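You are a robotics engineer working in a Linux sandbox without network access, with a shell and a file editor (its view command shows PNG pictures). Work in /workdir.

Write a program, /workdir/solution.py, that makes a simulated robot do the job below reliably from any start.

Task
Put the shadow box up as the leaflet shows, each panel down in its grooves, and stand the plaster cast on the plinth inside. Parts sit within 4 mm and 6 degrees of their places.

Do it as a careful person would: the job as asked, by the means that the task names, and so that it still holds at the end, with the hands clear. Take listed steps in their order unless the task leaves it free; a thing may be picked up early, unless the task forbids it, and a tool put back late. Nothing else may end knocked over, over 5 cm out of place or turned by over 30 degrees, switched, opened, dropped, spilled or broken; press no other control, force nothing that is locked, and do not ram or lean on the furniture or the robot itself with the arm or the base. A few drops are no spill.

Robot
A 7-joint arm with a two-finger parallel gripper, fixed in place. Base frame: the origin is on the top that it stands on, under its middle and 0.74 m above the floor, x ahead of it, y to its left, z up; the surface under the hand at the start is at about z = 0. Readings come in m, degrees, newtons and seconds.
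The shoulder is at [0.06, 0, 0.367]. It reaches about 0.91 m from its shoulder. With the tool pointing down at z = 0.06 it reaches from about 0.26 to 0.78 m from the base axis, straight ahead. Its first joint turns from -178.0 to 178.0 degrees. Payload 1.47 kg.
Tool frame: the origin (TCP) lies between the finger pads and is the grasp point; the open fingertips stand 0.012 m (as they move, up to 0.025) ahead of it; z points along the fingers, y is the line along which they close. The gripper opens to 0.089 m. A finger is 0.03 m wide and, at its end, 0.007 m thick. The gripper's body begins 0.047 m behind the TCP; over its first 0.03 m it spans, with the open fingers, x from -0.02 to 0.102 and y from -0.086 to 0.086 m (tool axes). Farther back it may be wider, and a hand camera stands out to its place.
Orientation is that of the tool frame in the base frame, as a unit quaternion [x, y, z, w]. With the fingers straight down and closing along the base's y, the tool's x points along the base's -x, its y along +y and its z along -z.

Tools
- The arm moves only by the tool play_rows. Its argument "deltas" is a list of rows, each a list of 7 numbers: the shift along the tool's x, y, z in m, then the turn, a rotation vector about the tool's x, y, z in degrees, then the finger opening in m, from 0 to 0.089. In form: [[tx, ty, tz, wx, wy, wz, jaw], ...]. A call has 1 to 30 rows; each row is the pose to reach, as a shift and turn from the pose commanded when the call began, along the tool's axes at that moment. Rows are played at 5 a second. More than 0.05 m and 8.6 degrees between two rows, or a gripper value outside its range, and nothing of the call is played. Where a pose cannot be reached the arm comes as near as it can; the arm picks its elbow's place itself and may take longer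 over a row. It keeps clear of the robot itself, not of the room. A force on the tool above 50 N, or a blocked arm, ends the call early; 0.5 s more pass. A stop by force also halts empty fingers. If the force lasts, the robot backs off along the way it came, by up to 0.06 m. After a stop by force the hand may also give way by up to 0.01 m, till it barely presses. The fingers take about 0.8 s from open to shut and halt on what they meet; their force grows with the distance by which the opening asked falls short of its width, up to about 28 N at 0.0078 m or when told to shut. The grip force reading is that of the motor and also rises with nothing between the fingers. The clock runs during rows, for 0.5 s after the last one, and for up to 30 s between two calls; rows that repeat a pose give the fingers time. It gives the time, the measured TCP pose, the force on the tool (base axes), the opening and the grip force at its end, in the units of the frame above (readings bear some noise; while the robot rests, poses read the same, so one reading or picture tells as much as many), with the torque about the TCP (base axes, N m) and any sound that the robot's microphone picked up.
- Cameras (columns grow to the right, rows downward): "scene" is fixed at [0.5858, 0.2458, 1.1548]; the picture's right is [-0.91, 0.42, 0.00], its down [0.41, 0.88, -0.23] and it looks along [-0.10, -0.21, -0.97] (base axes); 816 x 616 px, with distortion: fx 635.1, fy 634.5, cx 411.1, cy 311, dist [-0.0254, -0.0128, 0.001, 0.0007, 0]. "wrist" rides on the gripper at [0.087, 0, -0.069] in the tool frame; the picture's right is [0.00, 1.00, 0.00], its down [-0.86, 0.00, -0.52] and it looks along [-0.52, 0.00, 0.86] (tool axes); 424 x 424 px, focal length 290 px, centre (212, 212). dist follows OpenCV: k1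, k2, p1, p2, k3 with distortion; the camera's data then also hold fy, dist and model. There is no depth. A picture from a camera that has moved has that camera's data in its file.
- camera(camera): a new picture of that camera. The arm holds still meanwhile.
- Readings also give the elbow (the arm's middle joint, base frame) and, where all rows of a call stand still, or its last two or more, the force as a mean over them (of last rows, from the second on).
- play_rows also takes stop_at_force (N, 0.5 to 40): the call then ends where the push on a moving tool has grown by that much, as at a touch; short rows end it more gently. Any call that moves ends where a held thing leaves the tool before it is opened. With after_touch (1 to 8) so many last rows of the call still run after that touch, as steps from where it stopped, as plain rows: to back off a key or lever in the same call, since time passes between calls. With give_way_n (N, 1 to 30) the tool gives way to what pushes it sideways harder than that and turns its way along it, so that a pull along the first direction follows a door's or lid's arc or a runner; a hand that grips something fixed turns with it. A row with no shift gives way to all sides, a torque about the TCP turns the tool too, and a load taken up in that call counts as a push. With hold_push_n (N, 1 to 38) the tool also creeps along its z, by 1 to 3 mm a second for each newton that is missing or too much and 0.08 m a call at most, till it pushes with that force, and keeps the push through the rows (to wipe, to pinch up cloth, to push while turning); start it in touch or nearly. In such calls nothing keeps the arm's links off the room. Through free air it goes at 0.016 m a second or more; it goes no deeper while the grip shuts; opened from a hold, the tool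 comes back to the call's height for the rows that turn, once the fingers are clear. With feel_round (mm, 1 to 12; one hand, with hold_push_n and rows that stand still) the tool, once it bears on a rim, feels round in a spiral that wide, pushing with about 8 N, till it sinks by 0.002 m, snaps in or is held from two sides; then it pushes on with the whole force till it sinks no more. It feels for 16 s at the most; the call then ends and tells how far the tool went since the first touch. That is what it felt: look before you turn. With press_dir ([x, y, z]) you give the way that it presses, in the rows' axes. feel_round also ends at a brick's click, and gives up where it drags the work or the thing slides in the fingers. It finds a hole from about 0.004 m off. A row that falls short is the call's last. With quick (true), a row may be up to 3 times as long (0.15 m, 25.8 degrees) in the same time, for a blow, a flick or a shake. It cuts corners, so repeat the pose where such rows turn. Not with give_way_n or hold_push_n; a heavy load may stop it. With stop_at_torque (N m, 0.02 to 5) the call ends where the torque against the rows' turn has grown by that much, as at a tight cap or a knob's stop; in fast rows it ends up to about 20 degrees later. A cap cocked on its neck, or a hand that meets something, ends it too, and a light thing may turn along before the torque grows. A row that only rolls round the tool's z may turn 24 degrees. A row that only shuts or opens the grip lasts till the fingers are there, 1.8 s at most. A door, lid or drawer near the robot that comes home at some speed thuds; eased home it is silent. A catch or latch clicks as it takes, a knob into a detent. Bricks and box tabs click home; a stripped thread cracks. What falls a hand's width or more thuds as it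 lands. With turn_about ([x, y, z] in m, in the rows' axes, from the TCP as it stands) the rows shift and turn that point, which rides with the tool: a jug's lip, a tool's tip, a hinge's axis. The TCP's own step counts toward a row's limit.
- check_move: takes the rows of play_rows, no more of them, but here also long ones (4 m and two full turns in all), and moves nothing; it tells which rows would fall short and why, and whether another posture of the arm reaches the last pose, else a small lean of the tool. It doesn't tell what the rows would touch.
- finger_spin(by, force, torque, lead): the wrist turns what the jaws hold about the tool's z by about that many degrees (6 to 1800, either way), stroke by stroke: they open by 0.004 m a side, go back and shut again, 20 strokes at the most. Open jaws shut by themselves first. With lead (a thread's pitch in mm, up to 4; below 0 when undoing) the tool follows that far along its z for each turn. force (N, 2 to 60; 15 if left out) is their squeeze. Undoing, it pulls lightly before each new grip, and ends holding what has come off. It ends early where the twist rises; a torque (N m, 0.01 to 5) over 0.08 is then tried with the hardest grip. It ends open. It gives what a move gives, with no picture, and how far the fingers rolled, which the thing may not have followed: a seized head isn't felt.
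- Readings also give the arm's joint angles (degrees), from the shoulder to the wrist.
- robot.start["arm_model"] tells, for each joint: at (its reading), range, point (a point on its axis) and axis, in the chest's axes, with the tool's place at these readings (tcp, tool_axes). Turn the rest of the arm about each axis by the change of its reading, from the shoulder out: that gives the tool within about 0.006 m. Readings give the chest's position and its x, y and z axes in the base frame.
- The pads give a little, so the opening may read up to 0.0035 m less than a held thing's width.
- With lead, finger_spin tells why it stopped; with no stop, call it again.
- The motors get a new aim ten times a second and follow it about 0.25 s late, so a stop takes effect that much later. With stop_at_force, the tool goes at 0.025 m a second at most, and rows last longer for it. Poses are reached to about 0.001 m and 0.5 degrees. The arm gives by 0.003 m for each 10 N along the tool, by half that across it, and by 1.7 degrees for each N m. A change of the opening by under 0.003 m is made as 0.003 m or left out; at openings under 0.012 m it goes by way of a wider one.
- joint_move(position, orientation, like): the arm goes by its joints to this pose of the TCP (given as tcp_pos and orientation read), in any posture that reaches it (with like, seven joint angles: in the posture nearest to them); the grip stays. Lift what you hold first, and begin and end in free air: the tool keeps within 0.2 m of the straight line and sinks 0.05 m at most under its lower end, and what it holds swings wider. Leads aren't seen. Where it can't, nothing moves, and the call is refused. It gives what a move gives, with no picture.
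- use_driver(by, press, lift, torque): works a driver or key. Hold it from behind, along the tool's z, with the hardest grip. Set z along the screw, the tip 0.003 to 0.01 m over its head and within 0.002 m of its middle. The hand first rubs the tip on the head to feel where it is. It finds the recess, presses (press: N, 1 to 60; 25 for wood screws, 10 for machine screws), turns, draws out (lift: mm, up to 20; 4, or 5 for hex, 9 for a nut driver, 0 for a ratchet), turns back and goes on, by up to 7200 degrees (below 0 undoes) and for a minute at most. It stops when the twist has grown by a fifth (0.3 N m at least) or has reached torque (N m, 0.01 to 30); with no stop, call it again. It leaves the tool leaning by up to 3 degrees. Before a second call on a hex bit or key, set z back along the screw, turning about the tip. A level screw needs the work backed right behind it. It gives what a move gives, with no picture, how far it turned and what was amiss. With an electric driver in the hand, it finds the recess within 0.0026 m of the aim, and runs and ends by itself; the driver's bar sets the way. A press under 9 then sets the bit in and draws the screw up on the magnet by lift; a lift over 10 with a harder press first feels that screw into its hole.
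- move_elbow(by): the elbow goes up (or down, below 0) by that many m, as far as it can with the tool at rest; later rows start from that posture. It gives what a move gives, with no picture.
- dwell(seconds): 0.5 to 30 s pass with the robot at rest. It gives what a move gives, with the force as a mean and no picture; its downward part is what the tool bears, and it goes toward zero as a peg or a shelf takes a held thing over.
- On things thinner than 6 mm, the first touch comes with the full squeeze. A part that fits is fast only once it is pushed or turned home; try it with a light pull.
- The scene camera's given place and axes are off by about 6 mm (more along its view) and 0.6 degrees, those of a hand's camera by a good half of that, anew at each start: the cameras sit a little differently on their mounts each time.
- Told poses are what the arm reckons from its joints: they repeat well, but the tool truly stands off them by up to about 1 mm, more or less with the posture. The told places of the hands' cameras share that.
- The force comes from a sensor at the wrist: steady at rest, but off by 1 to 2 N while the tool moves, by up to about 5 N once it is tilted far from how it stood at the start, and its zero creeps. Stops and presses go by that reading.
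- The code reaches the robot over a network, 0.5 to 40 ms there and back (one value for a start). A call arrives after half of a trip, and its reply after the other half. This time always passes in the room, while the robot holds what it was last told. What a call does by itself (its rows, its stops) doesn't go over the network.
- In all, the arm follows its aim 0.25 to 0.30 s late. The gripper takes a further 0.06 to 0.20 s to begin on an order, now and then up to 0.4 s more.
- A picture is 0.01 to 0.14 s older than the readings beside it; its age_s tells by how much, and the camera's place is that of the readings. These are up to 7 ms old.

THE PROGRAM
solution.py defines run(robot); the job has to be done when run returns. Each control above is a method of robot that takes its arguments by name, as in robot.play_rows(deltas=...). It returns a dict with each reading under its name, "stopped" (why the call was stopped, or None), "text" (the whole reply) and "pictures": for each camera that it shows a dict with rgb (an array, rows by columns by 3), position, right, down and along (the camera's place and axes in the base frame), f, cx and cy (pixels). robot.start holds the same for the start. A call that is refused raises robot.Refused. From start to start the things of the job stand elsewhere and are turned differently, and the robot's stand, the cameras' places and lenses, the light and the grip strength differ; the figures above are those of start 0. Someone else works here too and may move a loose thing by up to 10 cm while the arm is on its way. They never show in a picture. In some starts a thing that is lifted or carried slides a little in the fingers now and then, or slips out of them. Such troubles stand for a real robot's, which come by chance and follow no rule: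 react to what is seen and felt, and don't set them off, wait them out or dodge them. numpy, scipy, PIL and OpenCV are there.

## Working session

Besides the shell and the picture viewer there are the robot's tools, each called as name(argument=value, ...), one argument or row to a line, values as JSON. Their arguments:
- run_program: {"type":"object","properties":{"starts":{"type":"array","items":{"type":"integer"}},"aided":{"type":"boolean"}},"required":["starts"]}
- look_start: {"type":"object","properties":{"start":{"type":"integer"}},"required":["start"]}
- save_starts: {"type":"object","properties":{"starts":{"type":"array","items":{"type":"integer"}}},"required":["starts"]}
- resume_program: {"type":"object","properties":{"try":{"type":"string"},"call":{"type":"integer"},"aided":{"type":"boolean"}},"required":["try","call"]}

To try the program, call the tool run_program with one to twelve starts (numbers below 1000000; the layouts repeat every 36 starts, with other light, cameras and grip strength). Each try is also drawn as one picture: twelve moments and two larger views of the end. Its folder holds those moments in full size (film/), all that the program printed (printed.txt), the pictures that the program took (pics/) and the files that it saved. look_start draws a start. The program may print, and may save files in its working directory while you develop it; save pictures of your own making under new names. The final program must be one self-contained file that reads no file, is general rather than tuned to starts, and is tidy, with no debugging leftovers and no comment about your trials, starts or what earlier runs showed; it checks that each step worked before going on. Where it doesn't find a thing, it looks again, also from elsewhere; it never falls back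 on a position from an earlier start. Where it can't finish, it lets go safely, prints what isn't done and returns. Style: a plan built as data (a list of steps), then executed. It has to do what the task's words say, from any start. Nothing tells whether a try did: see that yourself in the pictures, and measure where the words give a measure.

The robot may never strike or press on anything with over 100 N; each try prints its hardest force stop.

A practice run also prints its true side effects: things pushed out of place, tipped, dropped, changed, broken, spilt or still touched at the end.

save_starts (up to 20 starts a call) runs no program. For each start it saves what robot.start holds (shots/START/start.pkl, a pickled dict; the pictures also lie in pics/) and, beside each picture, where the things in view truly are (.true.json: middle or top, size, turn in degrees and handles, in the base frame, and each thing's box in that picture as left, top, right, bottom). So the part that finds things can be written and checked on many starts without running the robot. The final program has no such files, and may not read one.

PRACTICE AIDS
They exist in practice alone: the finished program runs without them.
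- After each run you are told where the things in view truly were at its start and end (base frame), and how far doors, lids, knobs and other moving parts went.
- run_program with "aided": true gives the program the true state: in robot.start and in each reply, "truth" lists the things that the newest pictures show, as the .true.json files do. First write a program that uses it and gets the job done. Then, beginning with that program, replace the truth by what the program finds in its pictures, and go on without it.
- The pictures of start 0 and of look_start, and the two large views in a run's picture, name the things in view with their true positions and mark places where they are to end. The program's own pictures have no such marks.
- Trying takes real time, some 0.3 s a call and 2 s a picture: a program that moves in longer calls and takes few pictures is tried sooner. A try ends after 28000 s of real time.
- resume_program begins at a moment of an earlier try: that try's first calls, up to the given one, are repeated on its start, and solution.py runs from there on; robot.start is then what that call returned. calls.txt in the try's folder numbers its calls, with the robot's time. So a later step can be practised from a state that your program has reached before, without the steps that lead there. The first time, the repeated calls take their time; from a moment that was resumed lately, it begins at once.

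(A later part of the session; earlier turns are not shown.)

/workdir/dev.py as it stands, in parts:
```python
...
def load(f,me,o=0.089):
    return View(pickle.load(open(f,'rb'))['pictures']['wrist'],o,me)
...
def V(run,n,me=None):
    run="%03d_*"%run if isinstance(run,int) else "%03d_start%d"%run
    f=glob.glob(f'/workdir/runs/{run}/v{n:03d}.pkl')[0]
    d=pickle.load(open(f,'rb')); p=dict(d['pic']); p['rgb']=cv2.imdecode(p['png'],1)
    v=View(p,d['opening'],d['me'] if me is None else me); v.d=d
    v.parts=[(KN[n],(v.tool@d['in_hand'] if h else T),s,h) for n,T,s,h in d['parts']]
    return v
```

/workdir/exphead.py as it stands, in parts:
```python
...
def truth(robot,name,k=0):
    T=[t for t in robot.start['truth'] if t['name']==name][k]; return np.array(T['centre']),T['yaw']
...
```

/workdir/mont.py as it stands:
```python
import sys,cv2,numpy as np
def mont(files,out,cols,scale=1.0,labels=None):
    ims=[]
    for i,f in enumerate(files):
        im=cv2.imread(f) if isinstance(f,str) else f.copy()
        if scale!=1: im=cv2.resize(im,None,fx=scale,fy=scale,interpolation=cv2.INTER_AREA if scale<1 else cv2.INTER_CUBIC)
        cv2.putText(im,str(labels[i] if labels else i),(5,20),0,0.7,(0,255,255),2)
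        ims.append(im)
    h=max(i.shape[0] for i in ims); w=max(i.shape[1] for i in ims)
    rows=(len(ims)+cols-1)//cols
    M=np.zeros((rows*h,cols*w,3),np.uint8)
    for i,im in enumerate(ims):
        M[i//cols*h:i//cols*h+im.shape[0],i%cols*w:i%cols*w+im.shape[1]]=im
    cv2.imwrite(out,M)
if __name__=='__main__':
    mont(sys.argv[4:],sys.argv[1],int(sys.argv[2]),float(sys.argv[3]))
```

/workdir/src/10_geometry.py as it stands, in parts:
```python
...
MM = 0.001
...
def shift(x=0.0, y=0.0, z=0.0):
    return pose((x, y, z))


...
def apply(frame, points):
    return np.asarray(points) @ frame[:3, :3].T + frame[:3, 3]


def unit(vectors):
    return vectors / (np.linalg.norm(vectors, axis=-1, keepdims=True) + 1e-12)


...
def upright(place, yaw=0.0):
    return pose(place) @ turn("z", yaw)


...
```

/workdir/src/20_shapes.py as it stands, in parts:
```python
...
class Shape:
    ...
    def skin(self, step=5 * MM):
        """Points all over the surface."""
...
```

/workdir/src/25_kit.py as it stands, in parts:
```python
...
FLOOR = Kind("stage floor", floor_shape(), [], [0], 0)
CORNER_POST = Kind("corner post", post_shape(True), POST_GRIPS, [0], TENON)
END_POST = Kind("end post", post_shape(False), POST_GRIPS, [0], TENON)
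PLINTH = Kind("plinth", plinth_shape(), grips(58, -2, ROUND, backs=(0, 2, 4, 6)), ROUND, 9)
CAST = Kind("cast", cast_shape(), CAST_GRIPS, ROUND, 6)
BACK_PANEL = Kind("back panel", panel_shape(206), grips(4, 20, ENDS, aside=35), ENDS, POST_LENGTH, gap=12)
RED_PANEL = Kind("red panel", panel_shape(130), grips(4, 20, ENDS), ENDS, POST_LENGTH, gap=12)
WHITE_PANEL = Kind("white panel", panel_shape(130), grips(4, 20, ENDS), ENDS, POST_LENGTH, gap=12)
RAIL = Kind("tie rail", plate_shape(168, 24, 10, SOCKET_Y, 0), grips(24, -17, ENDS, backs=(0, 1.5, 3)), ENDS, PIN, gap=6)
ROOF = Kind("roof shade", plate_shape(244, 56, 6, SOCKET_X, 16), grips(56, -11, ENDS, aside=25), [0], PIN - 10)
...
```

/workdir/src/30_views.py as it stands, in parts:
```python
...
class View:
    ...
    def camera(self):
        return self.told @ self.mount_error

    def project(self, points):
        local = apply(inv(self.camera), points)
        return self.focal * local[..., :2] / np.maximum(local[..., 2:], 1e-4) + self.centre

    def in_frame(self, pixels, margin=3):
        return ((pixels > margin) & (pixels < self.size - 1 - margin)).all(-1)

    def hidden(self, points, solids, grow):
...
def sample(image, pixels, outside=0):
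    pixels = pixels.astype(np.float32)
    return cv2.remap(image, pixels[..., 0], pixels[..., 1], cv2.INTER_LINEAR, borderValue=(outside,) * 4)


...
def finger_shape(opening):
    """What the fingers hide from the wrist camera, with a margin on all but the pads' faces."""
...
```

run_program(
  starts=[37,39,40,41,44,48,50,53,56,59,62,69],
  aided=true,
)

```text
start 37: the program ran to its end; ended at 25 s after 22 calls; force stops 0; side effects: none; picture: runs/013_start37/film.png
truly, at the start (base frame, m): stage floor middle [0.434, 0.099, 0.014], turned 112.0 degrees; corner post middle [0.794, -0.132, 0.099], turned 138.0 degrees; corner post middle [0.707, -0.229, 0.099], turned 138.0 degrees; end post middle [0.751, -0.181, 0.099], turned 138.0 degrees; end post middle [0.664, -0.277, 0.099], turned 138.0 degrees; back panel middle [0.121, 0.366, 0.083], turned -134.0 degrees; side panel middle [0.186, 0.304, 0.083], turned -134.0 degrees; side panel middle [0.251, 0.242, 0.083], turned -134.0 degrees; tie rail middle [0.705, -0.172, 0.011], turned -130.0 degrees; tie rail middle [0.741, -0.022, 0.009], turned -31.0 degrees; roof shade middle [0.57, -0.092, 0.017], turned -132.0 degrees; turning plinth middle [0.244, 0.49, 0.017], turned 126.0 degrees; plaster cast middle [0.274, 0.397, 0.052], turned 47.0 degrees; parts board middle [0.212, 0.335, 0.014], turned 136.0 degrees
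truly, at the end (base frame, m): stage floor middle [0.434, 0.099, 0.014], turned 112.0 degrees; corner post middle [0.794, -0.132, 0.099], turned 138.0 degrees; corner post middle [0.707, -0.229, 0.099], turned 138.0 degrees; end post middle [0.751, -0.181, 0.099], turned 138.0 degrees; end post middle [0.664, -0.277, 0.099], turned 138.0 degrees; back panel middle [0.121, 0.366, 0.083], turned -134.0 degrees; side panel middle [0.186, 0.304, 0.083], turned -134.0 degrees; side panel middle [0.251, 0.242, 0.083], turned -134.0 degrees; tie rail middle [0.705, -0.172, 0.011], turned -130.0 degrees; tie rail middle [0.741, -0.022, 0.009], turned -31.0 degrees; roof shade middle [0.57, -0.092, 0.017], turned -132.0 degrees; turning plinth middle [0.244, 0.49, 0.017], turned 126.0 degrees; plaster cast middle [0.274, 0.397, 0.052], turned 47.0 degrees; parts board middle [0.212, 0.335, 0.014], turned 136.0 degrees; parts board middle [0.637, -0.152, 0.011], turned 138.0 degrees
  t24 v9 cal: share 0.75 sup 977 [ 0.57 -1.92  4.5   0.19 -0.16  0.32]

start 39: the program ran to its end; ended at 26 s after 22 calls; force stops 0; side effects: none; picture: runs/013_start39/film.png
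truly, at the start (base frame, m): stage floor middle [0.348, -0.23, 0.014], turned 94.0 degrees; corner post middle [0.454, -0.64, 0.099], turned 93.0 degrees; corner post middle [0.325, -0.647, 0.099], turned 93.0 degrees; end post middle [0.39, -0.643, 0.099], turned 93.0 degrees; end post middle [0.26, -0.651, 0.099], turned 93.0 degrees; back panel middle [0.315, 0.158, 0.083], turned 180.0 degrees; side panel middle [0.315, 0.068, 0.083], turned 180.0 degrees; side panel middle [0.315, -0.022, 0.083], turned 180.0 degrees; tie rail middle [0.323, -0.589, 0.011], turned 2.0 degrees; tie rail middle [0.402, -0.518, 0.011], turned 171.0 degrees; roof shade middle [0.324, -0.453, 0.017], turned -177.0 degrees; turning plinth middle [0.494, -0.07, 0.016], turned 179.0 degrees; plaster cast middle [0.493, 0.163, 0.052], turned -102.0 degrees; parts board middle [0.355, 0.07, 0.014], turned 90.0 degrees
truly, at the end (base frame, m): stage floor middle [0.348, -0.23, 0.014], turned 94.0 degrees; corner post middle [0.454, -0.64, 0.099], turned 93.0 degrees; corner post middle [0.325, -0.647, 0.099], turned 93.0 degrees; end post middle [0.39, -0.643, 0.099], turned 93.0 degrees; end post middle [0.26, -0.651, 0.099], turned 93.0 degrees; back panel middle [0.315, 0.158, 0.083], turned 180.0 degrees; side panel middle [0.315, 0.068, 0.083], turned 180.0 degrees; side panel middle [0.315, -0.022, 0.083], turned 180.0 degrees; tie rail middle [0.323, -0.589, 0.011], turned 2.0 degrees; tie rail middle [0.402, -0.518, 0.011], turned 171.0 degrees; roof shade middle [0.324, -0.453, 0.017], turned -177.0 degrees; turning plinth middle [0.494, -0.07, 0.016], turned 179.0 degrees; plaster cast middle [0.493, 0.163, 0.052], turned -102.0 degrees; parts board middle [0.355, 0.07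, 0.014], turned 90.0 degrees; parts board middle [0.329, -0.543, 0.011], turned 93.0 degrees
  t26 v9 cal: share 0.68 sup 859 [ 4.02 -0.83 -2.48 -0.18 -0.15 -0.09]

start 40: the program ran to its end; ended at 24 s after 22 calls; force stops 0; side effects: none; picture: runs/013_start40/film.png
truly, at the start (base frame, m): stage floor middle [0.339, -0.246, 0.014], turned 12.0 degrees; corner post middle [0.459, -0.667, 0.099], turned 82.0 degrees; corner post middle [0.33, -0.649, 0.099], turned 82.0 degrees; end post middle [0.395, -0.658, 0.099], turned 82.0 degrees; end post middle [0.266, -0.639, 0.099], turned 82.0 degrees; back panel middle [0.327, 0.139, 0.083], turned 178.0 degrees; side panel middle [0.324, 0.049, 0.083], turned 178.0 degrees; side panel middle [0.322, -0.041, 0.083], turned 178.0 degrees; tie rail middle [0.201, -0.657, 0.011], turned -82.0 degrees; tie rail middle [0.335, -0.578, 0.011], turned -180.0 degrees; roof shade middle [0.368, -0.458, 0.017], turned 172.0 degrees; turning plinth middle [0.485, 0.055, 0.017], turned -39.0 degrees; plaster cast middle [0.508, 0.161, 0.052], turned -72.0 degrees; parts board middle [0.364, 0.05, 0.014], turned 88.0 degrees
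truly, at the end (base frame, m): stage floor middle [0.339, -0.246, 0.014], turned 12.0 degrees; corner post middle [0.459, -0.667, 0.099], turned 82.0 degrees; corner post middle [0.33, -0.649, 0.099], turned 82.0 degrees; end post middle [0.395, -0.658, 0.099], turned 82.0 degrees; end post middle [0.266, -0.639, 0.099], turned 82.0 degrees; back panel middle [0.327, 0.139, 0.083], turned 178.0 degrees; side panel middle [0.324, 0.049, 0.083], turned 178.0 degrees; side panel middle [0.322, -0.041, 0.083], turned 178.0 degrees; tie rail middle [0.201, -0.657, 0.011], turned -82.0 degrees; tie rail middle [0.335, -0.578, 0.011], turned -180.0 degrees; roof shade middle [0.368, -0.458, 0.017], turned 172.0 degrees; turning plinth middle [0.485, 0.055, 0.017], turned -39.0 degrees; plaster cast middle [0.508, 0.161, 0.052], turned -72.0 degrees; parts board middle [0.364, 0.05, 0.014], turned 88.0 degrees; parts board middle [0.355, -0.547, 0.011], turned 82.0 degrees; leaflet middle [0.001, -0.459, 0.133], turned 101.0 degrees
  t24 v9 cal: share 0.76 sup 1023 [-1.42  1.75 10.74  0.2  -0.19  0.22]

start 41: the program ran to its end; ended at 26 s after 22 calls; force stops 0; side effects: none; picture: runs/013_start41/film.png
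truly, at the start (base frame, m): stage floor middle [0.383, -0.239, 0.014], turned -172.0 degrees; corner post middle [0.451, -0.616, 0.099], turned 94.0 degrees; corner post middle [0.321, -0.624, 0.099], turned 94.0 degrees; end post middle [0.386, -0.62, 0.099], turned 94.0 degrees; end post middle [0.256, -0.628, 0.099], turned 94.0 degrees; back panel middle [0.32, 0.151, 0.083], turned 179.0 degrees; side panel middle [0.318, 0.061, 0.083], turned 179.0 degrees; side panel middle [0.316, -0.029, 0.083], turned 179.0 degrees; tie rail middle [0.347, -0.56, 0.011], turned -176.0 degrees; tie rail middle [0.208, -0.641, 0.011], turned 98.0 degrees; roof shade middle [0.319, -0.429, 0.017], turned -176.0 degrees; turning plinth middle [0.523, -0.026, 0.015], turned -78.0 degrees; plaster cast middle [0.44, 0.066, 0.052], turned 124.0 degrees; parts board middle [0.325, -0.519, 0.011], turned 94.0 degrees; parts board middle [0.358, 0.062, 0.014], turned 89.0 degrees
truly, at the end (base frame, m): stage floor middle [0.383, -0.239, 0.014], turned -172.0 degrees; corner post middle [0.451, -0.616, 0.099], turned 94.0 degrees; corner post middle [0.321, -0.624, 0.099], turned 94.0 degrees; end post middle [0.386, -0.62, 0.099], turned 94.0 degrees; end post middle [0.256, -0.628, 0.099], turned 94.0 degrees; back panel middle [0.32, 0.151, 0.083], turned 179.0 degrees; side panel middle [0.318, 0.061, 0.083], turned 179.0 degrees; side panel middle [0.316, -0.029, 0.083], turned 179.0 degrees; tie rail middle [0.347, -0.56, 0.011], turned -176.0 degrees; tie rail middle [0.208, -0.641, 0.011], turned 98.0 degrees; roof shade middle [0.319, -0.429, 0.017], turned -176.0 degrees; turning plinth middle [0.523, -0.026, 0.015], turned -78.0 degrees; plaster cast middle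 [0.44, 0.066, 0.052], turned 124.0 degrees; parts board middle [0.325, -0.519, 0.011], turned 94.0 degrees; parts board middle [0.358, 0.062, 0.014], turned 89.0 degrees
  t26 v9 cal: share 0.74 sup 898 [-0.12 -1.59 -3.33 -0.07 -0.12 -0.2 ]

start 44: the program ran to its end; ended at 27 s after 22 calls; force stops 0; side effects: none; picture: runs/013_start44/film.png
truly, at the start (base frame, m): stage floor middle [0.419, -0.174, 0.014], turned 83.0 degrees; corner post middle [0.497, -0.574, 0.099], turned 92.0 degrees; corner post middle [0.367, -0.578, 0.099], turned 92.0 degrees; end post middle [0.432, -0.576, 0.099], turned 92.0 degrees; end post middle [0.302, -0.58, 0.099], turned 92.0 degrees; back panel middle [0.315, 0.208, 0.083], turned 180.0 degrees; side panel middle [0.315, 0.118, 0.083], turned 180.0 degrees; side panel middle [0.315, 0.028, 0.083], turned 180.0 degrees; tie rail middle [0.347, -0.509, 0.011], turned 180.0 degrees; tie rail middle [0.393, -0.459, 0.011], turned -178.0 degrees; roof shade middle [0.371, -0.384, 0.017], turned -178.0 degrees; turning plinth middle [0.492, 0.098, 0.017], turned 135.0 degrees; plaster cast middle [0.345, 0.17, 0.052], turned -176.0 degrees; parts board middle [0.355, 0.12, 0.014], turned 90.0 degrees; parts board middle [0.374, -0.474, 0.011], turned 92.0 degrees
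truly, at the end (base frame, m): stage floor middle [0.419, -0.174, 0.014], turned 83.0 degrees; corner post middle [0.497, -0.574, 0.099], turned 92.0 degrees; corner post middle [0.367, -0.578, 0.099], turned 92.0 degrees; end post middle [0.432, -0.576, 0.099], turned 92.0 degrees; end post middle [0.302, -0.58, 0.099], turned 92.0 degrees; back panel middle [0.315, 0.208, 0.083], turned 180.0 degrees; side panel middle [0.315, 0.118, 0.083], turned 180.0 degrees; side panel middle [0.315, 0.028, 0.083], turned 180.0 degrees; tie rail middle [0.347, -0.509, 0.011], turned 180.0 degrees; tie rail middle [0.393, -0.459, 0.011], turned -178.0 degrees; roof shade middle [0.371, -0.384, 0.017], turned -178.0 degrees; turning plinth middle [0.492, 0.098, 0.017], turned 135.0 degrees; plaster cast middle [0.345, 0.17, 0.052], turned -176.0 degrees; parts board middle [0.355, 0.12, 0.014], turned 90.0 degrees; parts board middle [0.374, -0.474, 0.011], turned 92.0 degrees
  t27 v9 cal: share 0.74 sup 913 [-3.79  0.18 -6.95 -0.27  0.24  0.11]

start 48: the program ran to its end; ended at 26 s after 22 calls; force stops 0; side effects: none; picture: runs/013_start48/film.png
truly, at the start (base frame, m): stage floor middle [0.392, -0.165, 0.014], turned -92.0 degrees; corner post middle [0.484, -0.593, 0.099], turned 91.0 degrees; corner post middle [0.354, -0.596, 0.099], turned 91.0 degrees; end post middle [0.419, -0.594, 0.099], turned 91.0 degrees; back panel middle [0.315, 0.208, 0.083], turned 180.0 degrees; side panel middle [0.315, 0.118, 0.083], turned 180.0 degrees; side panel middle [0.315, 0.028, 0.083], turned 180.0 degrees; tie rail middle [0.383, -0.533, 0.011], turned -179.0 degrees; tie rail middle [0.203, -0.556, 0.01], turned 60.0 degrees; roof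 shade middle [0.36, -0.401, 0.017], turned -179.0 degrees; turning plinth middle [0.525, 0.091, 0.015], turned -53.0 degrees; plaster cast middle [0.467, 0.184, 0.052], turned 169.0 degrees; parts board middle [0.362, -0.491, 0.011], turned 91.0 degrees
truly, at the end (base frame, m): stage floor middle [0.392, -0.165, 0.014], turned -92.0 degrees; corner post middle [0.484, -0.593, 0.099], turned 91.0 degrees; corner post middle [0.354, -0.596, 0.099], turned 91.0 degrees; end post middle [0.419, -0.594, 0.099], turned 91.0 degrees; end post middle [0.289, -0.597, 0.099], turned 91.0 degrees; back panel middle [0.315, 0.208, 0.083], turned 180.0 degrees; side panel middle [0.315, 0.118, 0.083], turned 180.0 degrees; side panel middle [0.315, 0.028, 0.083], turned 180.0 degrees; tie rail middle [0.383, -0.533, 0.011], turned -179.0 degrees; tie rail middle [0.203, -0.556, 0.01], turned 60.0 degrees; roof shade middle [0.36, -0.401, 0.017], turned -179.0 degrees; turning plinth middle [0.525, 0.091, 0.015], turned -53.0 degrees; plaster cast middle [0.467, 0.184, 0.052], turned 169.0 degrees; parts board middle [0.355, 0.12, 0.014], turned 90.0 degrees; parts board middle [0.362, -0.491, 0.011], turned 91.0 degrees
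  t26 v9 cal: share 0.69 sup 857 [-0.32 -0.99 -5.33  0.02 -0.04 -0.2 ]

start 50: the program ran to its end; ended at 25 s after 22 calls; force stops 0; side effects: none; picture: runs/013_start50/film.png
truly, at the start (base frame, m): stage floor middle [0.427, 0.089, 0.014], turned -38.0 degrees; corner post middle [0.787, -0.12, 0.099], turned 135.0 degrees; corner post middle [0.695, -0.212, 0.099], turned 135.0 degrees; end post middle [0.741, -0.166, 0.099], turned 135.0 degrees; end post middle [0.649, -0.258, 0.099], turned 135.0 degrees; back panel middle [0.115, 0.359, 0.083], turned -141.0 degrees; side panel middle [0.171, 0.289, 0.083], turned -141.0 degrees; side panel middle [0.228, 0.219, 0.083], turned -141.0 degrees; tie rail middle [0.662, -0.187, 0.011], turned -132.0 degrees; tie rail middle [0.595, -0.325, 0.01], turned 123.0 degrees; roof shade middle [0.564, -0.068, 0.017], turned -135.0 degrees; turning plinth middle [0.368, 0.32, 0.017], turned 53.0 degrees; plaster cast middle [0.26, 0.372, 0.052], turned -54.0 degrees; parts board middle [0.628, -0.132, 0.011], turned 135.0 degrees; leaflet middle [0.365, -0.33, 0.133], turned 140.0 degrees
truly, at the end (base frame, m): stage floor middle [0.427, 0.089, 0.014], turned -38.0 degrees; corner post middle [0.787, -0.12, 0.099], turned 135.0 degrees; corner post middle [0.695, -0.212, 0.099], turned 135.0 degrees; end post middle [0.741, -0.166, 0.099], turned 135.0 degrees; end post middle [0.649, -0.258, 0.099], turned 135.0 degrees; back panel middle [0.115, 0.359, 0.083], turned -141.0 degrees; side panel middle [0.171, 0.289, 0.083], turned -141.0 degrees; side panel middle [0.228, 0.219, 0.083], turned -141.0 degrees; tie rail middle [0.662, -0.187, 0.011], turned -132.0 degrees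; tie rail middle [0.595, -0.325, 0.01], turned 123.0 degrees; roof shade middle [0.564, -0.068, 0.017], turned -135.0 degrees; turning plinth middle [0.368, 0.32, 0.017], turned 53.0 degrees; plaster cast middle [0.26, 0.372, 0.052], turned -54.0 degrees; parts board middle [0.628, -0.132, 0.011], turned 135.0 degrees; parts board middle [0.201, 0.316, 0.014], turned 129.0 degrees
  t25 v9 cal: share 0.61 sup 794 [-1.39 -0.91  2.23  0.08 -0.02 -0.31]

start 53: the program ran to its end; ended at 26 s after 22 calls; force stops 0; side effects: none; picture: runs/013_start53/film.png
truly, at the start (base frame, m): stage floor middle [0.416, 0.06, 0.014], turned 40.0 degrees; corner post middle [0.79, -0.121, 0.099], turned 135.0 degrees; corner post middle [0.698, -0.213, 0.099], turned 135.0 degrees; end post middle [0.744, -0.167, 0.099], turned 135.0 degrees; end post middle [0.652, -0.259, 0.099], turned 135.0 degrees; back panel middle [0.138, 0.348, 0.083], turned -140.0 degrees; side panel middle [0.196, 0.279, 0.083], turned -140.0 degrees; side panel middle [0.254, 0.21, 0.083], turned -140.0 degrees; tie rail middle [0.731, -0.123, 0.011], turned 44.0 degrees; tie rail middle [0.572, -0.296, 0.011], turned -31.0 degrees; roof shade middle [0.568, -0.069, 0.017], turned -135.0 degrees; turning plinth middle [0.347, 0.364, 0.017], turned 48.0 degrees; plaster cast middle [0.139, 0.514, 0.023], turned 32.0 degrees; parts board middle [0.225, 0.306, 0.014], turned 130.0 degrees
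truly, at the end (base frame, m): stage floor middle [0.416, 0.06, 0.014], turned 40.0 degrees; corner post middle [0.79, -0.121, 0.099], turned 135.0 degrees; corner post middle [0.698, -0.213, 0.099], turned 135.0 degrees; end post middle [0.744, -0.167, 0.099], turned 135.0 degrees; end post middle [0.652, -0.259, 0.099], turned 135.0 degrees; back panel middle [0.138, 0.348, 0.083], turned -140.0 degrees; side panel middle [0.196, 0.279, 0.083], turned -140.0 degrees; side panel middle [0.254, 0.21, 0.083], turned -140.0 degrees; tie rail middle [0.731, -0.123, 0.011], turned 44.0 degrees; tie rail middle [0.572, -0.296, 0.011], turned -31.0 degrees; roof shade middle [0.568, -0.069, 0.017], turned -135.0 degrees; turning plinth middle [0.347, 0.364, 0.017], turned 48.0 degrees; plaster cast middle [0.139, 0.514, 0.023], turned 32.0 degrees; parts board middle [0.632, -0.133, 0.011], turned 135.0 degrees; parts board middle [0.225, 0.306, 0.014], turned 130.0 degrees; leaflet middle [0.383, -0.348, 0.133], turned 132.0 degrees
  t26 v9 cal: share 0.82 sup 1100 [ 0.04 -0.65  4.18 -0.17 -0.19  0.33]

start 56: the program ran to its end; ended at 25 s after 22 calls; force stops 0; side effects: none; picture: runs/013_start56/film.png
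truly, at the start (base frame, m): stage floor middle [0.369, -0.201, 0.014], turned -176.0 degrees; corner post middle [0.484, -0.624, 0.099], turned 88.0 degrees; corner post middle [0.354, -0.62, 0.099], turned 88.0 degrees; end post middle [0.419, -0.622, 0.099], turned 88.0 degrees; end post middle [0.289, -0.618, 0.099], turned 88.0 degrees; back panel middle [0.315, 0.158, 0.083], turned 180.0 degrees; side panel middle [0.315, 0.068, 0.083], turned 180.0 degrees; side panel middle [0.315, -0.022, 0.083], turned 180.0 degrees; tie rail middle [0.372, -0.517, 0.011], turned 161.0 degrees; tie rail middle [0.2, -0.566, 0.01], turned 65.0 degrees; roof shade middle [0.369, -0.426, 0.017], turned 178.0 degrees; turning plinth middle [0.52, 0.019, 0.016], turned 53.0 degrees; plaster cast middle [0.478, 0.154, 0.052], turned 28.0 degrees; leaflet middle [0.008, -0.412, 0.133], turned 86.0 degrees; parts board middle [0.366, -0.516, 0.011], turned 88.0 degrees
truly, at the end (base frame, m): stage floor middle [0.369, -0.201, 0.014], turned -176.0 degrees; corner post middle [0.484, -0.624, 0.099], turned 88.0 degrees; corner post middle [0.354, -0.62, 0.099], turned 88.0 degrees; end post middle [0.419, -0.622, 0.099], turned 88.0 degrees; end post middle [0.289, -0.618, 0.099], turned 88.0 degrees; back panel middle [0.315, 0.158, 0.083], turned 180.0 degrees; side panel middle [0.315, 0.068, 0.083], turned 180.0 degrees; side panel middle [0.315, -0.022, 0.083], turned 180.0 degrees; tie rail middle [0.372, -0.517, 0.011], turned 161.0 degrees; tie rail middle [0.2, -0.566, 0.01], turned 65.0 degrees; roof shade middle [0.369, -0.426, 0.017], turned 178.0 degrees; turning plinth middle [0.52, 0.019, 0.016], turned 53.0 degrees; plaster cast middle [0.478, 0.154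, 0.052], turned 28.0 degrees; parts board middle [0.355, 0.07, 0.014], turned 90.0 degrees; parts board middle [0.366, -0.516, 0.011], turned 88.0 degrees
  t25 v9 cal: share 0.84 sup 1110 [ 3.21 -0.82  2.3  -0.16  0.12  0.06]

start 59: the program ran to its end; ended at 26 s after 22 calls; force stops 0; side effects: none; picture: runs/013_start59/film.png
truly, at the start (base frame, m): stage floor middle [0.393, -0.247, 0.014], turned 9.0 degrees; corner post middle [0.475, -0.634, 0.099], turned 90.0 degrees; corner post middle [0.345, -0.634, 0.099], turned 90.0 degrees; end post middle [0.41, -0.634, 0.099], turned 90.0 degrees; end post middle [0.28, -0.634, 0.099], turned 90.0 degrees; back panel middle [0.315, 0.158, 0.083], turned 180.0 degrees; side panel middle [0.315, 0.068, 0.083], turned 180.0 degrees; side panel middle [0.315, -0.022, 0.083], turned 180.0 degrees; tie rail middle [0.365, -0.56, 0.011], turned -163.0 degrees; tie rail middle [0.185, -0.586, 0.01], turned 115.0 degrees; roof shade middle [0.355, -0.44, 0.017], turned 180.0 degrees; turning plinth middle [0.523, -0.045, 0.015], turned -58.0 degrees; plaster cast middle [0.468, 0.075, 0.052], turned 31.0 degrees; parts board middle [0.355, 0.07, 0.014], turned 90.0 degrees
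truly, at the end (base frame, m): stage floor middle [0.393, -0.247, 0.014], turned 9.0 degrees; corner post middle [0.475, -0.634, 0.099], turned 90.0 degrees; corner post middle [0.345, -0.634, 0.099], turned 90.0 degrees; end post middle [0.41, -0.634, 0.099], turned 90.0 degrees; end post middle [0.28, -0.634, 0.099], turned 90.0 degrees; back panel middle [0.315, 0.158, 0.083], turned 180.0 degrees; side panel middle [0.315, 0.068, 0.083], turned 180.0 degrees; side panel middle [0.315, -0.022, 0.083], turned 180.0 degrees; tie rail middle [0.365, -0.56, 0.011], turned -163.0 degrees; tie rail middle [0.185, -0.586, 0.01], turned 115.0 degrees; roof shade middle [0.355, -0.44, 0.017], turned 180.0 degrees; turning plinth middle [0.523, -0.045, 0.015], turned -58.0 degrees; plaster cast middle [0.468, 0.075, 0.052], turned 31.0 degrees; parts board middle [0.355, -0.53, 0.011], turned 90.0 degrees; parts board middle [0.355, 0.07, 0.014], turned 90.0 degrees
  t26 v9 cal: share 0.76 sup 922 [-1.1  -1.63 -4.68  0.57  0.2   0.06]

start 62: the program ran to its end; ended at 25 s after 22 calls; force stops 0; side effects: none; picture: runs/013_start62/film.png
truly, at the start (base frame, m): stage floor middle [0.352, -0.241, 0.014], turned 94.0 degrees; corner post middle [0.476, -0.65, 0.099], turned 85.0 degrees; corner post middle [0.346, -0.639, 0.099], turned 85.0 degrees; end post middle [0.411, -0.644, 0.099], turned 85.0 degrees; end post middle [0.281, -0.633, 0.099], turned 85.0 degrees; back panel middle [0.326, 0.155, 0.083], turned -177.0 degrees; side panel middle [0.331, 0.065, 0.083], turned -177.0 degrees; side panel middle [0.336, -0.025, 0.083], turned -177.0 degrees; tie rail middle [0.249, -0.565, 0.011], turned -16.0 degrees; tie rail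 middle [0.341, -0.513, 0.011], turned -4.0 degrees; roof shade middle [0.373, -0.446, 0.017], turned 175.0 degrees; turning plinth middle [0.464, 0.022, 0.017], turned 5.0 degrees; plaster cast middle [0.304, 0.276, 0.023], turned -174.0 degrees; parts board middle [0.371, 0.069, 0.014], turned 93.0 degrees
truly, at the end (base frame, m): stage floor middle [0.352, -0.241, 0.014], turned 94.0 degrees; corner post middle [0.476, -0.65, 0.099], turned 85.0 degrees; corner post middle [0.346, -0.639, 0.099], turned 85.0 degrees; end post middle [0.411, -0.644, 0.099], turned 85.0 degrees; end post middle [0.281, -0.633, 0.099], turned 85.0 degrees; back panel middle [0.326, 0.155, 0.083], turned -177.0 degrees; side panel middle [0.331, 0.065, 0.083], turned -177.0 degrees; side panel middle [0.336, -0.025, 0.083], turned -177.0 degrees; tie rail middle [0.249, -0.565, 0.011], turned -16.0 degrees; tie rail middle [0.341, -0.513, 0.011], turned -4.0 degrees; roof shade middle [0.373, -0.446, 0.017], turned 175.0 degrees; turning plinth middle [0.464, 0.022, 0.017], turned 5.0 degrees; plaster cast middle [0.304, 0.276, 0.023], turned -174.0 degrees; parts board middle [0.365, -0.536, 0.011], turned 85.0 degrees; parts board middle [0.371, 0.069, 0.014], turned 93.0 degrees; leaflet middle [0.002, -0.404, 0.133], turned 94.0 degrees
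  t25 v9 cal: share 0.78 sup 1012 [-1.7  -3.21  2.04  0.18  0.03 -0.12]

start 69: the program ran to its end; ended at 27 s after 22 calls; force stops 0; side effects: none; picture: runs/013_start69/film.png
truly, at the start (base frame, m): stage floor middle [0.387, -0.206, 0.014], turned 180.0 degrees; corner post middle [0.492, -0.647, 0.099], turned 91.0 degrees; corner post middle [0.362, -0.649, 0.099], turned 91.0 degrees; end post middle [0.427, -0.648, 0.099], turned 91.0 degrees; end post middle [0.297, -0.65, 0.099], turned 91.0 degrees; back panel middle [0.314, 0.199, 0.083], turned -175.0 degrees; side panel middle [0.322, 0.109, 0.083], turned -175.0 degrees; side panel middle [0.329, 0.019, 0.083], turned -175.0 degrees; tie rail middle [0.391, -0.587, 0.011], turned -179.0 degrees; tie rail middle [0.21, -0.493, 0.01], turned -83.0 degrees; roof shade middle [0.368, -0.455, 0.017], turned -179.0 degrees; turning plinth middle [0.443, 0.035, 0.017], turned -163.0 degrees; plaster cast middle [0.296, 0.16, 0.052], turned -177.0 degrees; parts board middle [0.37, -0.545, 0.011], turned 91.0 degrees
truly, at the end (base frame, m): stage floor middle [0.387, -0.206, 0.014], turned 180.0 degrees; corner post middle [0.492, -0.647, 0.099], turned 91.0 degrees; corner post middle [0.362, -0.649, 0.099], turned 91.0 degrees; end post middle [0.427, -0.648, 0.099], turned 91.0 degrees; end post middle [0.297, -0.65, 0.099], turned 91.0 degrees; back panel middle [0.314, 0.199, 0.083], turned -175.0 degrees; side panel middle [0.322, 0.109, 0.083], turned -175.0 degrees; side panel middle [0.329, 0.019, 0.083], turned -175.0 degrees; tie rail middle [0.391, -0.587, 0.011], turned -179.0 degrees; tie rail middle [0.21, -0.493, 0.01], turned -83.0 degrees;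 roof shade middle [0.368, -0.455, 0.017], turned -179.0 degrees; turning plinth middle [0.443, 0.035, 0.017], turned -163.0 degrees; plaster cast middle [0.296, 0.16, 0.052], turned -177.0 degrees; parts board middle [0.361, 0.114, 0.014], turned 95.0 degrees; parts board middle [0.37, -0.545, 0.011], turned 91.0 degrees
  t27 v9 cal: share 0.79 sup 981 [ 3.77  1.04 -5.59 -0.13  0.3  -0.16]
```

```bash
cd /workdir && cat >> dev.py <<'EOF'
def dataset(run,s):
    me=pickle.load(open(f'/workdir/runs/{run:03d}_start{s}/me.pkl','rb'))
    return [V((run,s),n,me) for n in range(10)]
def true_parts(s):
    from tr import truth
    T=truth(s%36); out=[]
    back=[np.array(t['centre']) for t in T if t['name']=='back panel'][0]
    for t in T:
        c=np.array(t['centre'])
        k={'stage floor':FLOOR,'corner post':CORNER_POST,'end post':END_POST,'back panel':BACK_PANEL,'tie rail':RAIL,'roof shade':ROOF,'turning plinth':PLINTH,'plaster cast':CAST}.get(t['name'])
        if t['name']=='side panel': k=RED_PANEL if np.linalg.norm(c-back)<0.13 else WHITE_PANEL
        if k is None: continue
        top=k.skin[:,2].max()+(0.009 if k is FLOOR else 0)
        out.append((k,upright(c,t['yaw'])@shift(z=t['size'][2]/2-top),t['tilt']))
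    return out
SETS=[37,39,40,41,44,48,50,53,56,59,62,69]
EOF
python - <<'EOF'
from dev import *
import matplotlib; matplotlib.use('Agg'); import matplotlib.pyplot as plt
fig,ax=plt.subplots(1,2,figsize=(18,9)); D={}
rng=np.random.default_rng(0)
for s in SETS:
    vs=dataset(13,s); P=true_parts(s)
    meds=[]
    for v in vs[:6]:
        L=np.log(v.image+4); med=np.median(L[:240].reshape(-1,3),0); meds.append(med)
    ref=np.median(meds,0); print(s,np.exp(ref).round(),np.exp(np.array(meds)[:,1]).round())
    for v in vs:
        L=np.log(v.image+4)-ref
        for k,T,tl in P:
            if tl>5: continue
            pts=apply(T,k.skin[rng.choice(len(k.skin),40)]*0.8+0.2*k.skin.mean(0)); px=v.project(pts)
            ok=v.in_frame(px)&~v.hidden(pts,[(a.shape,b) for a,b,_ in P if b is not T]+[(finger_shape(0.089),v.tool)],2*MM)
            if k in(BACK_PANEL,RED_PANEL,WHITE_PANEL) and abs(T[:3,1]@unit(T[:3,3]-v.camera[:3,3]))<0.15: continue
            if ok.any(): D.setdefault(k.name,[]).append(sample(L,px[ok][None])[0])
        D.setdefault('all',[]).append(L.reshape(-1,3)[rng.choice(424*424,60)])
cols={'all':'0.8','stage floor':'purple','corner post':'saddlebrown','end post':'orange','back panel':'k','tie rail':'gold','roof shade':'b','plinth':'m','cast':'c','red panel':'r','white panel':'lime'}
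for n in cols:
    X=np.concatenate(D[n]); F=np.c_[X[:,0]-X[:,1],X[:,2]-X[:,1],X.mean(1)]
    print(n,len(X),np.percentile(F,[10,50,90],axis=0).T.round(2).tolist())
    F=F[rng.choice(len(F),500 if n!='all' else 5000)]
    ax[0].scatter(F[:,0],F[:,1],s=4,c=cols[n],label=n); ax[1].scatter(F[:,0],F[:,2],s=4,c=cols[n])
ax[0].legend(); ax[0].set_xlabel('R-G'); ax[0].set_ylabel('B-G'); ax[1].set_ylabel('bright'); plt.tight_layout(); plt.savefig('tmp/a.png',dpi=80)
EOF
```

```text
Traceback (most recent call last):
  File "<stdin>", line 2, in <module>
ModuleNotFoundError: No module named 'matplotlib'
```

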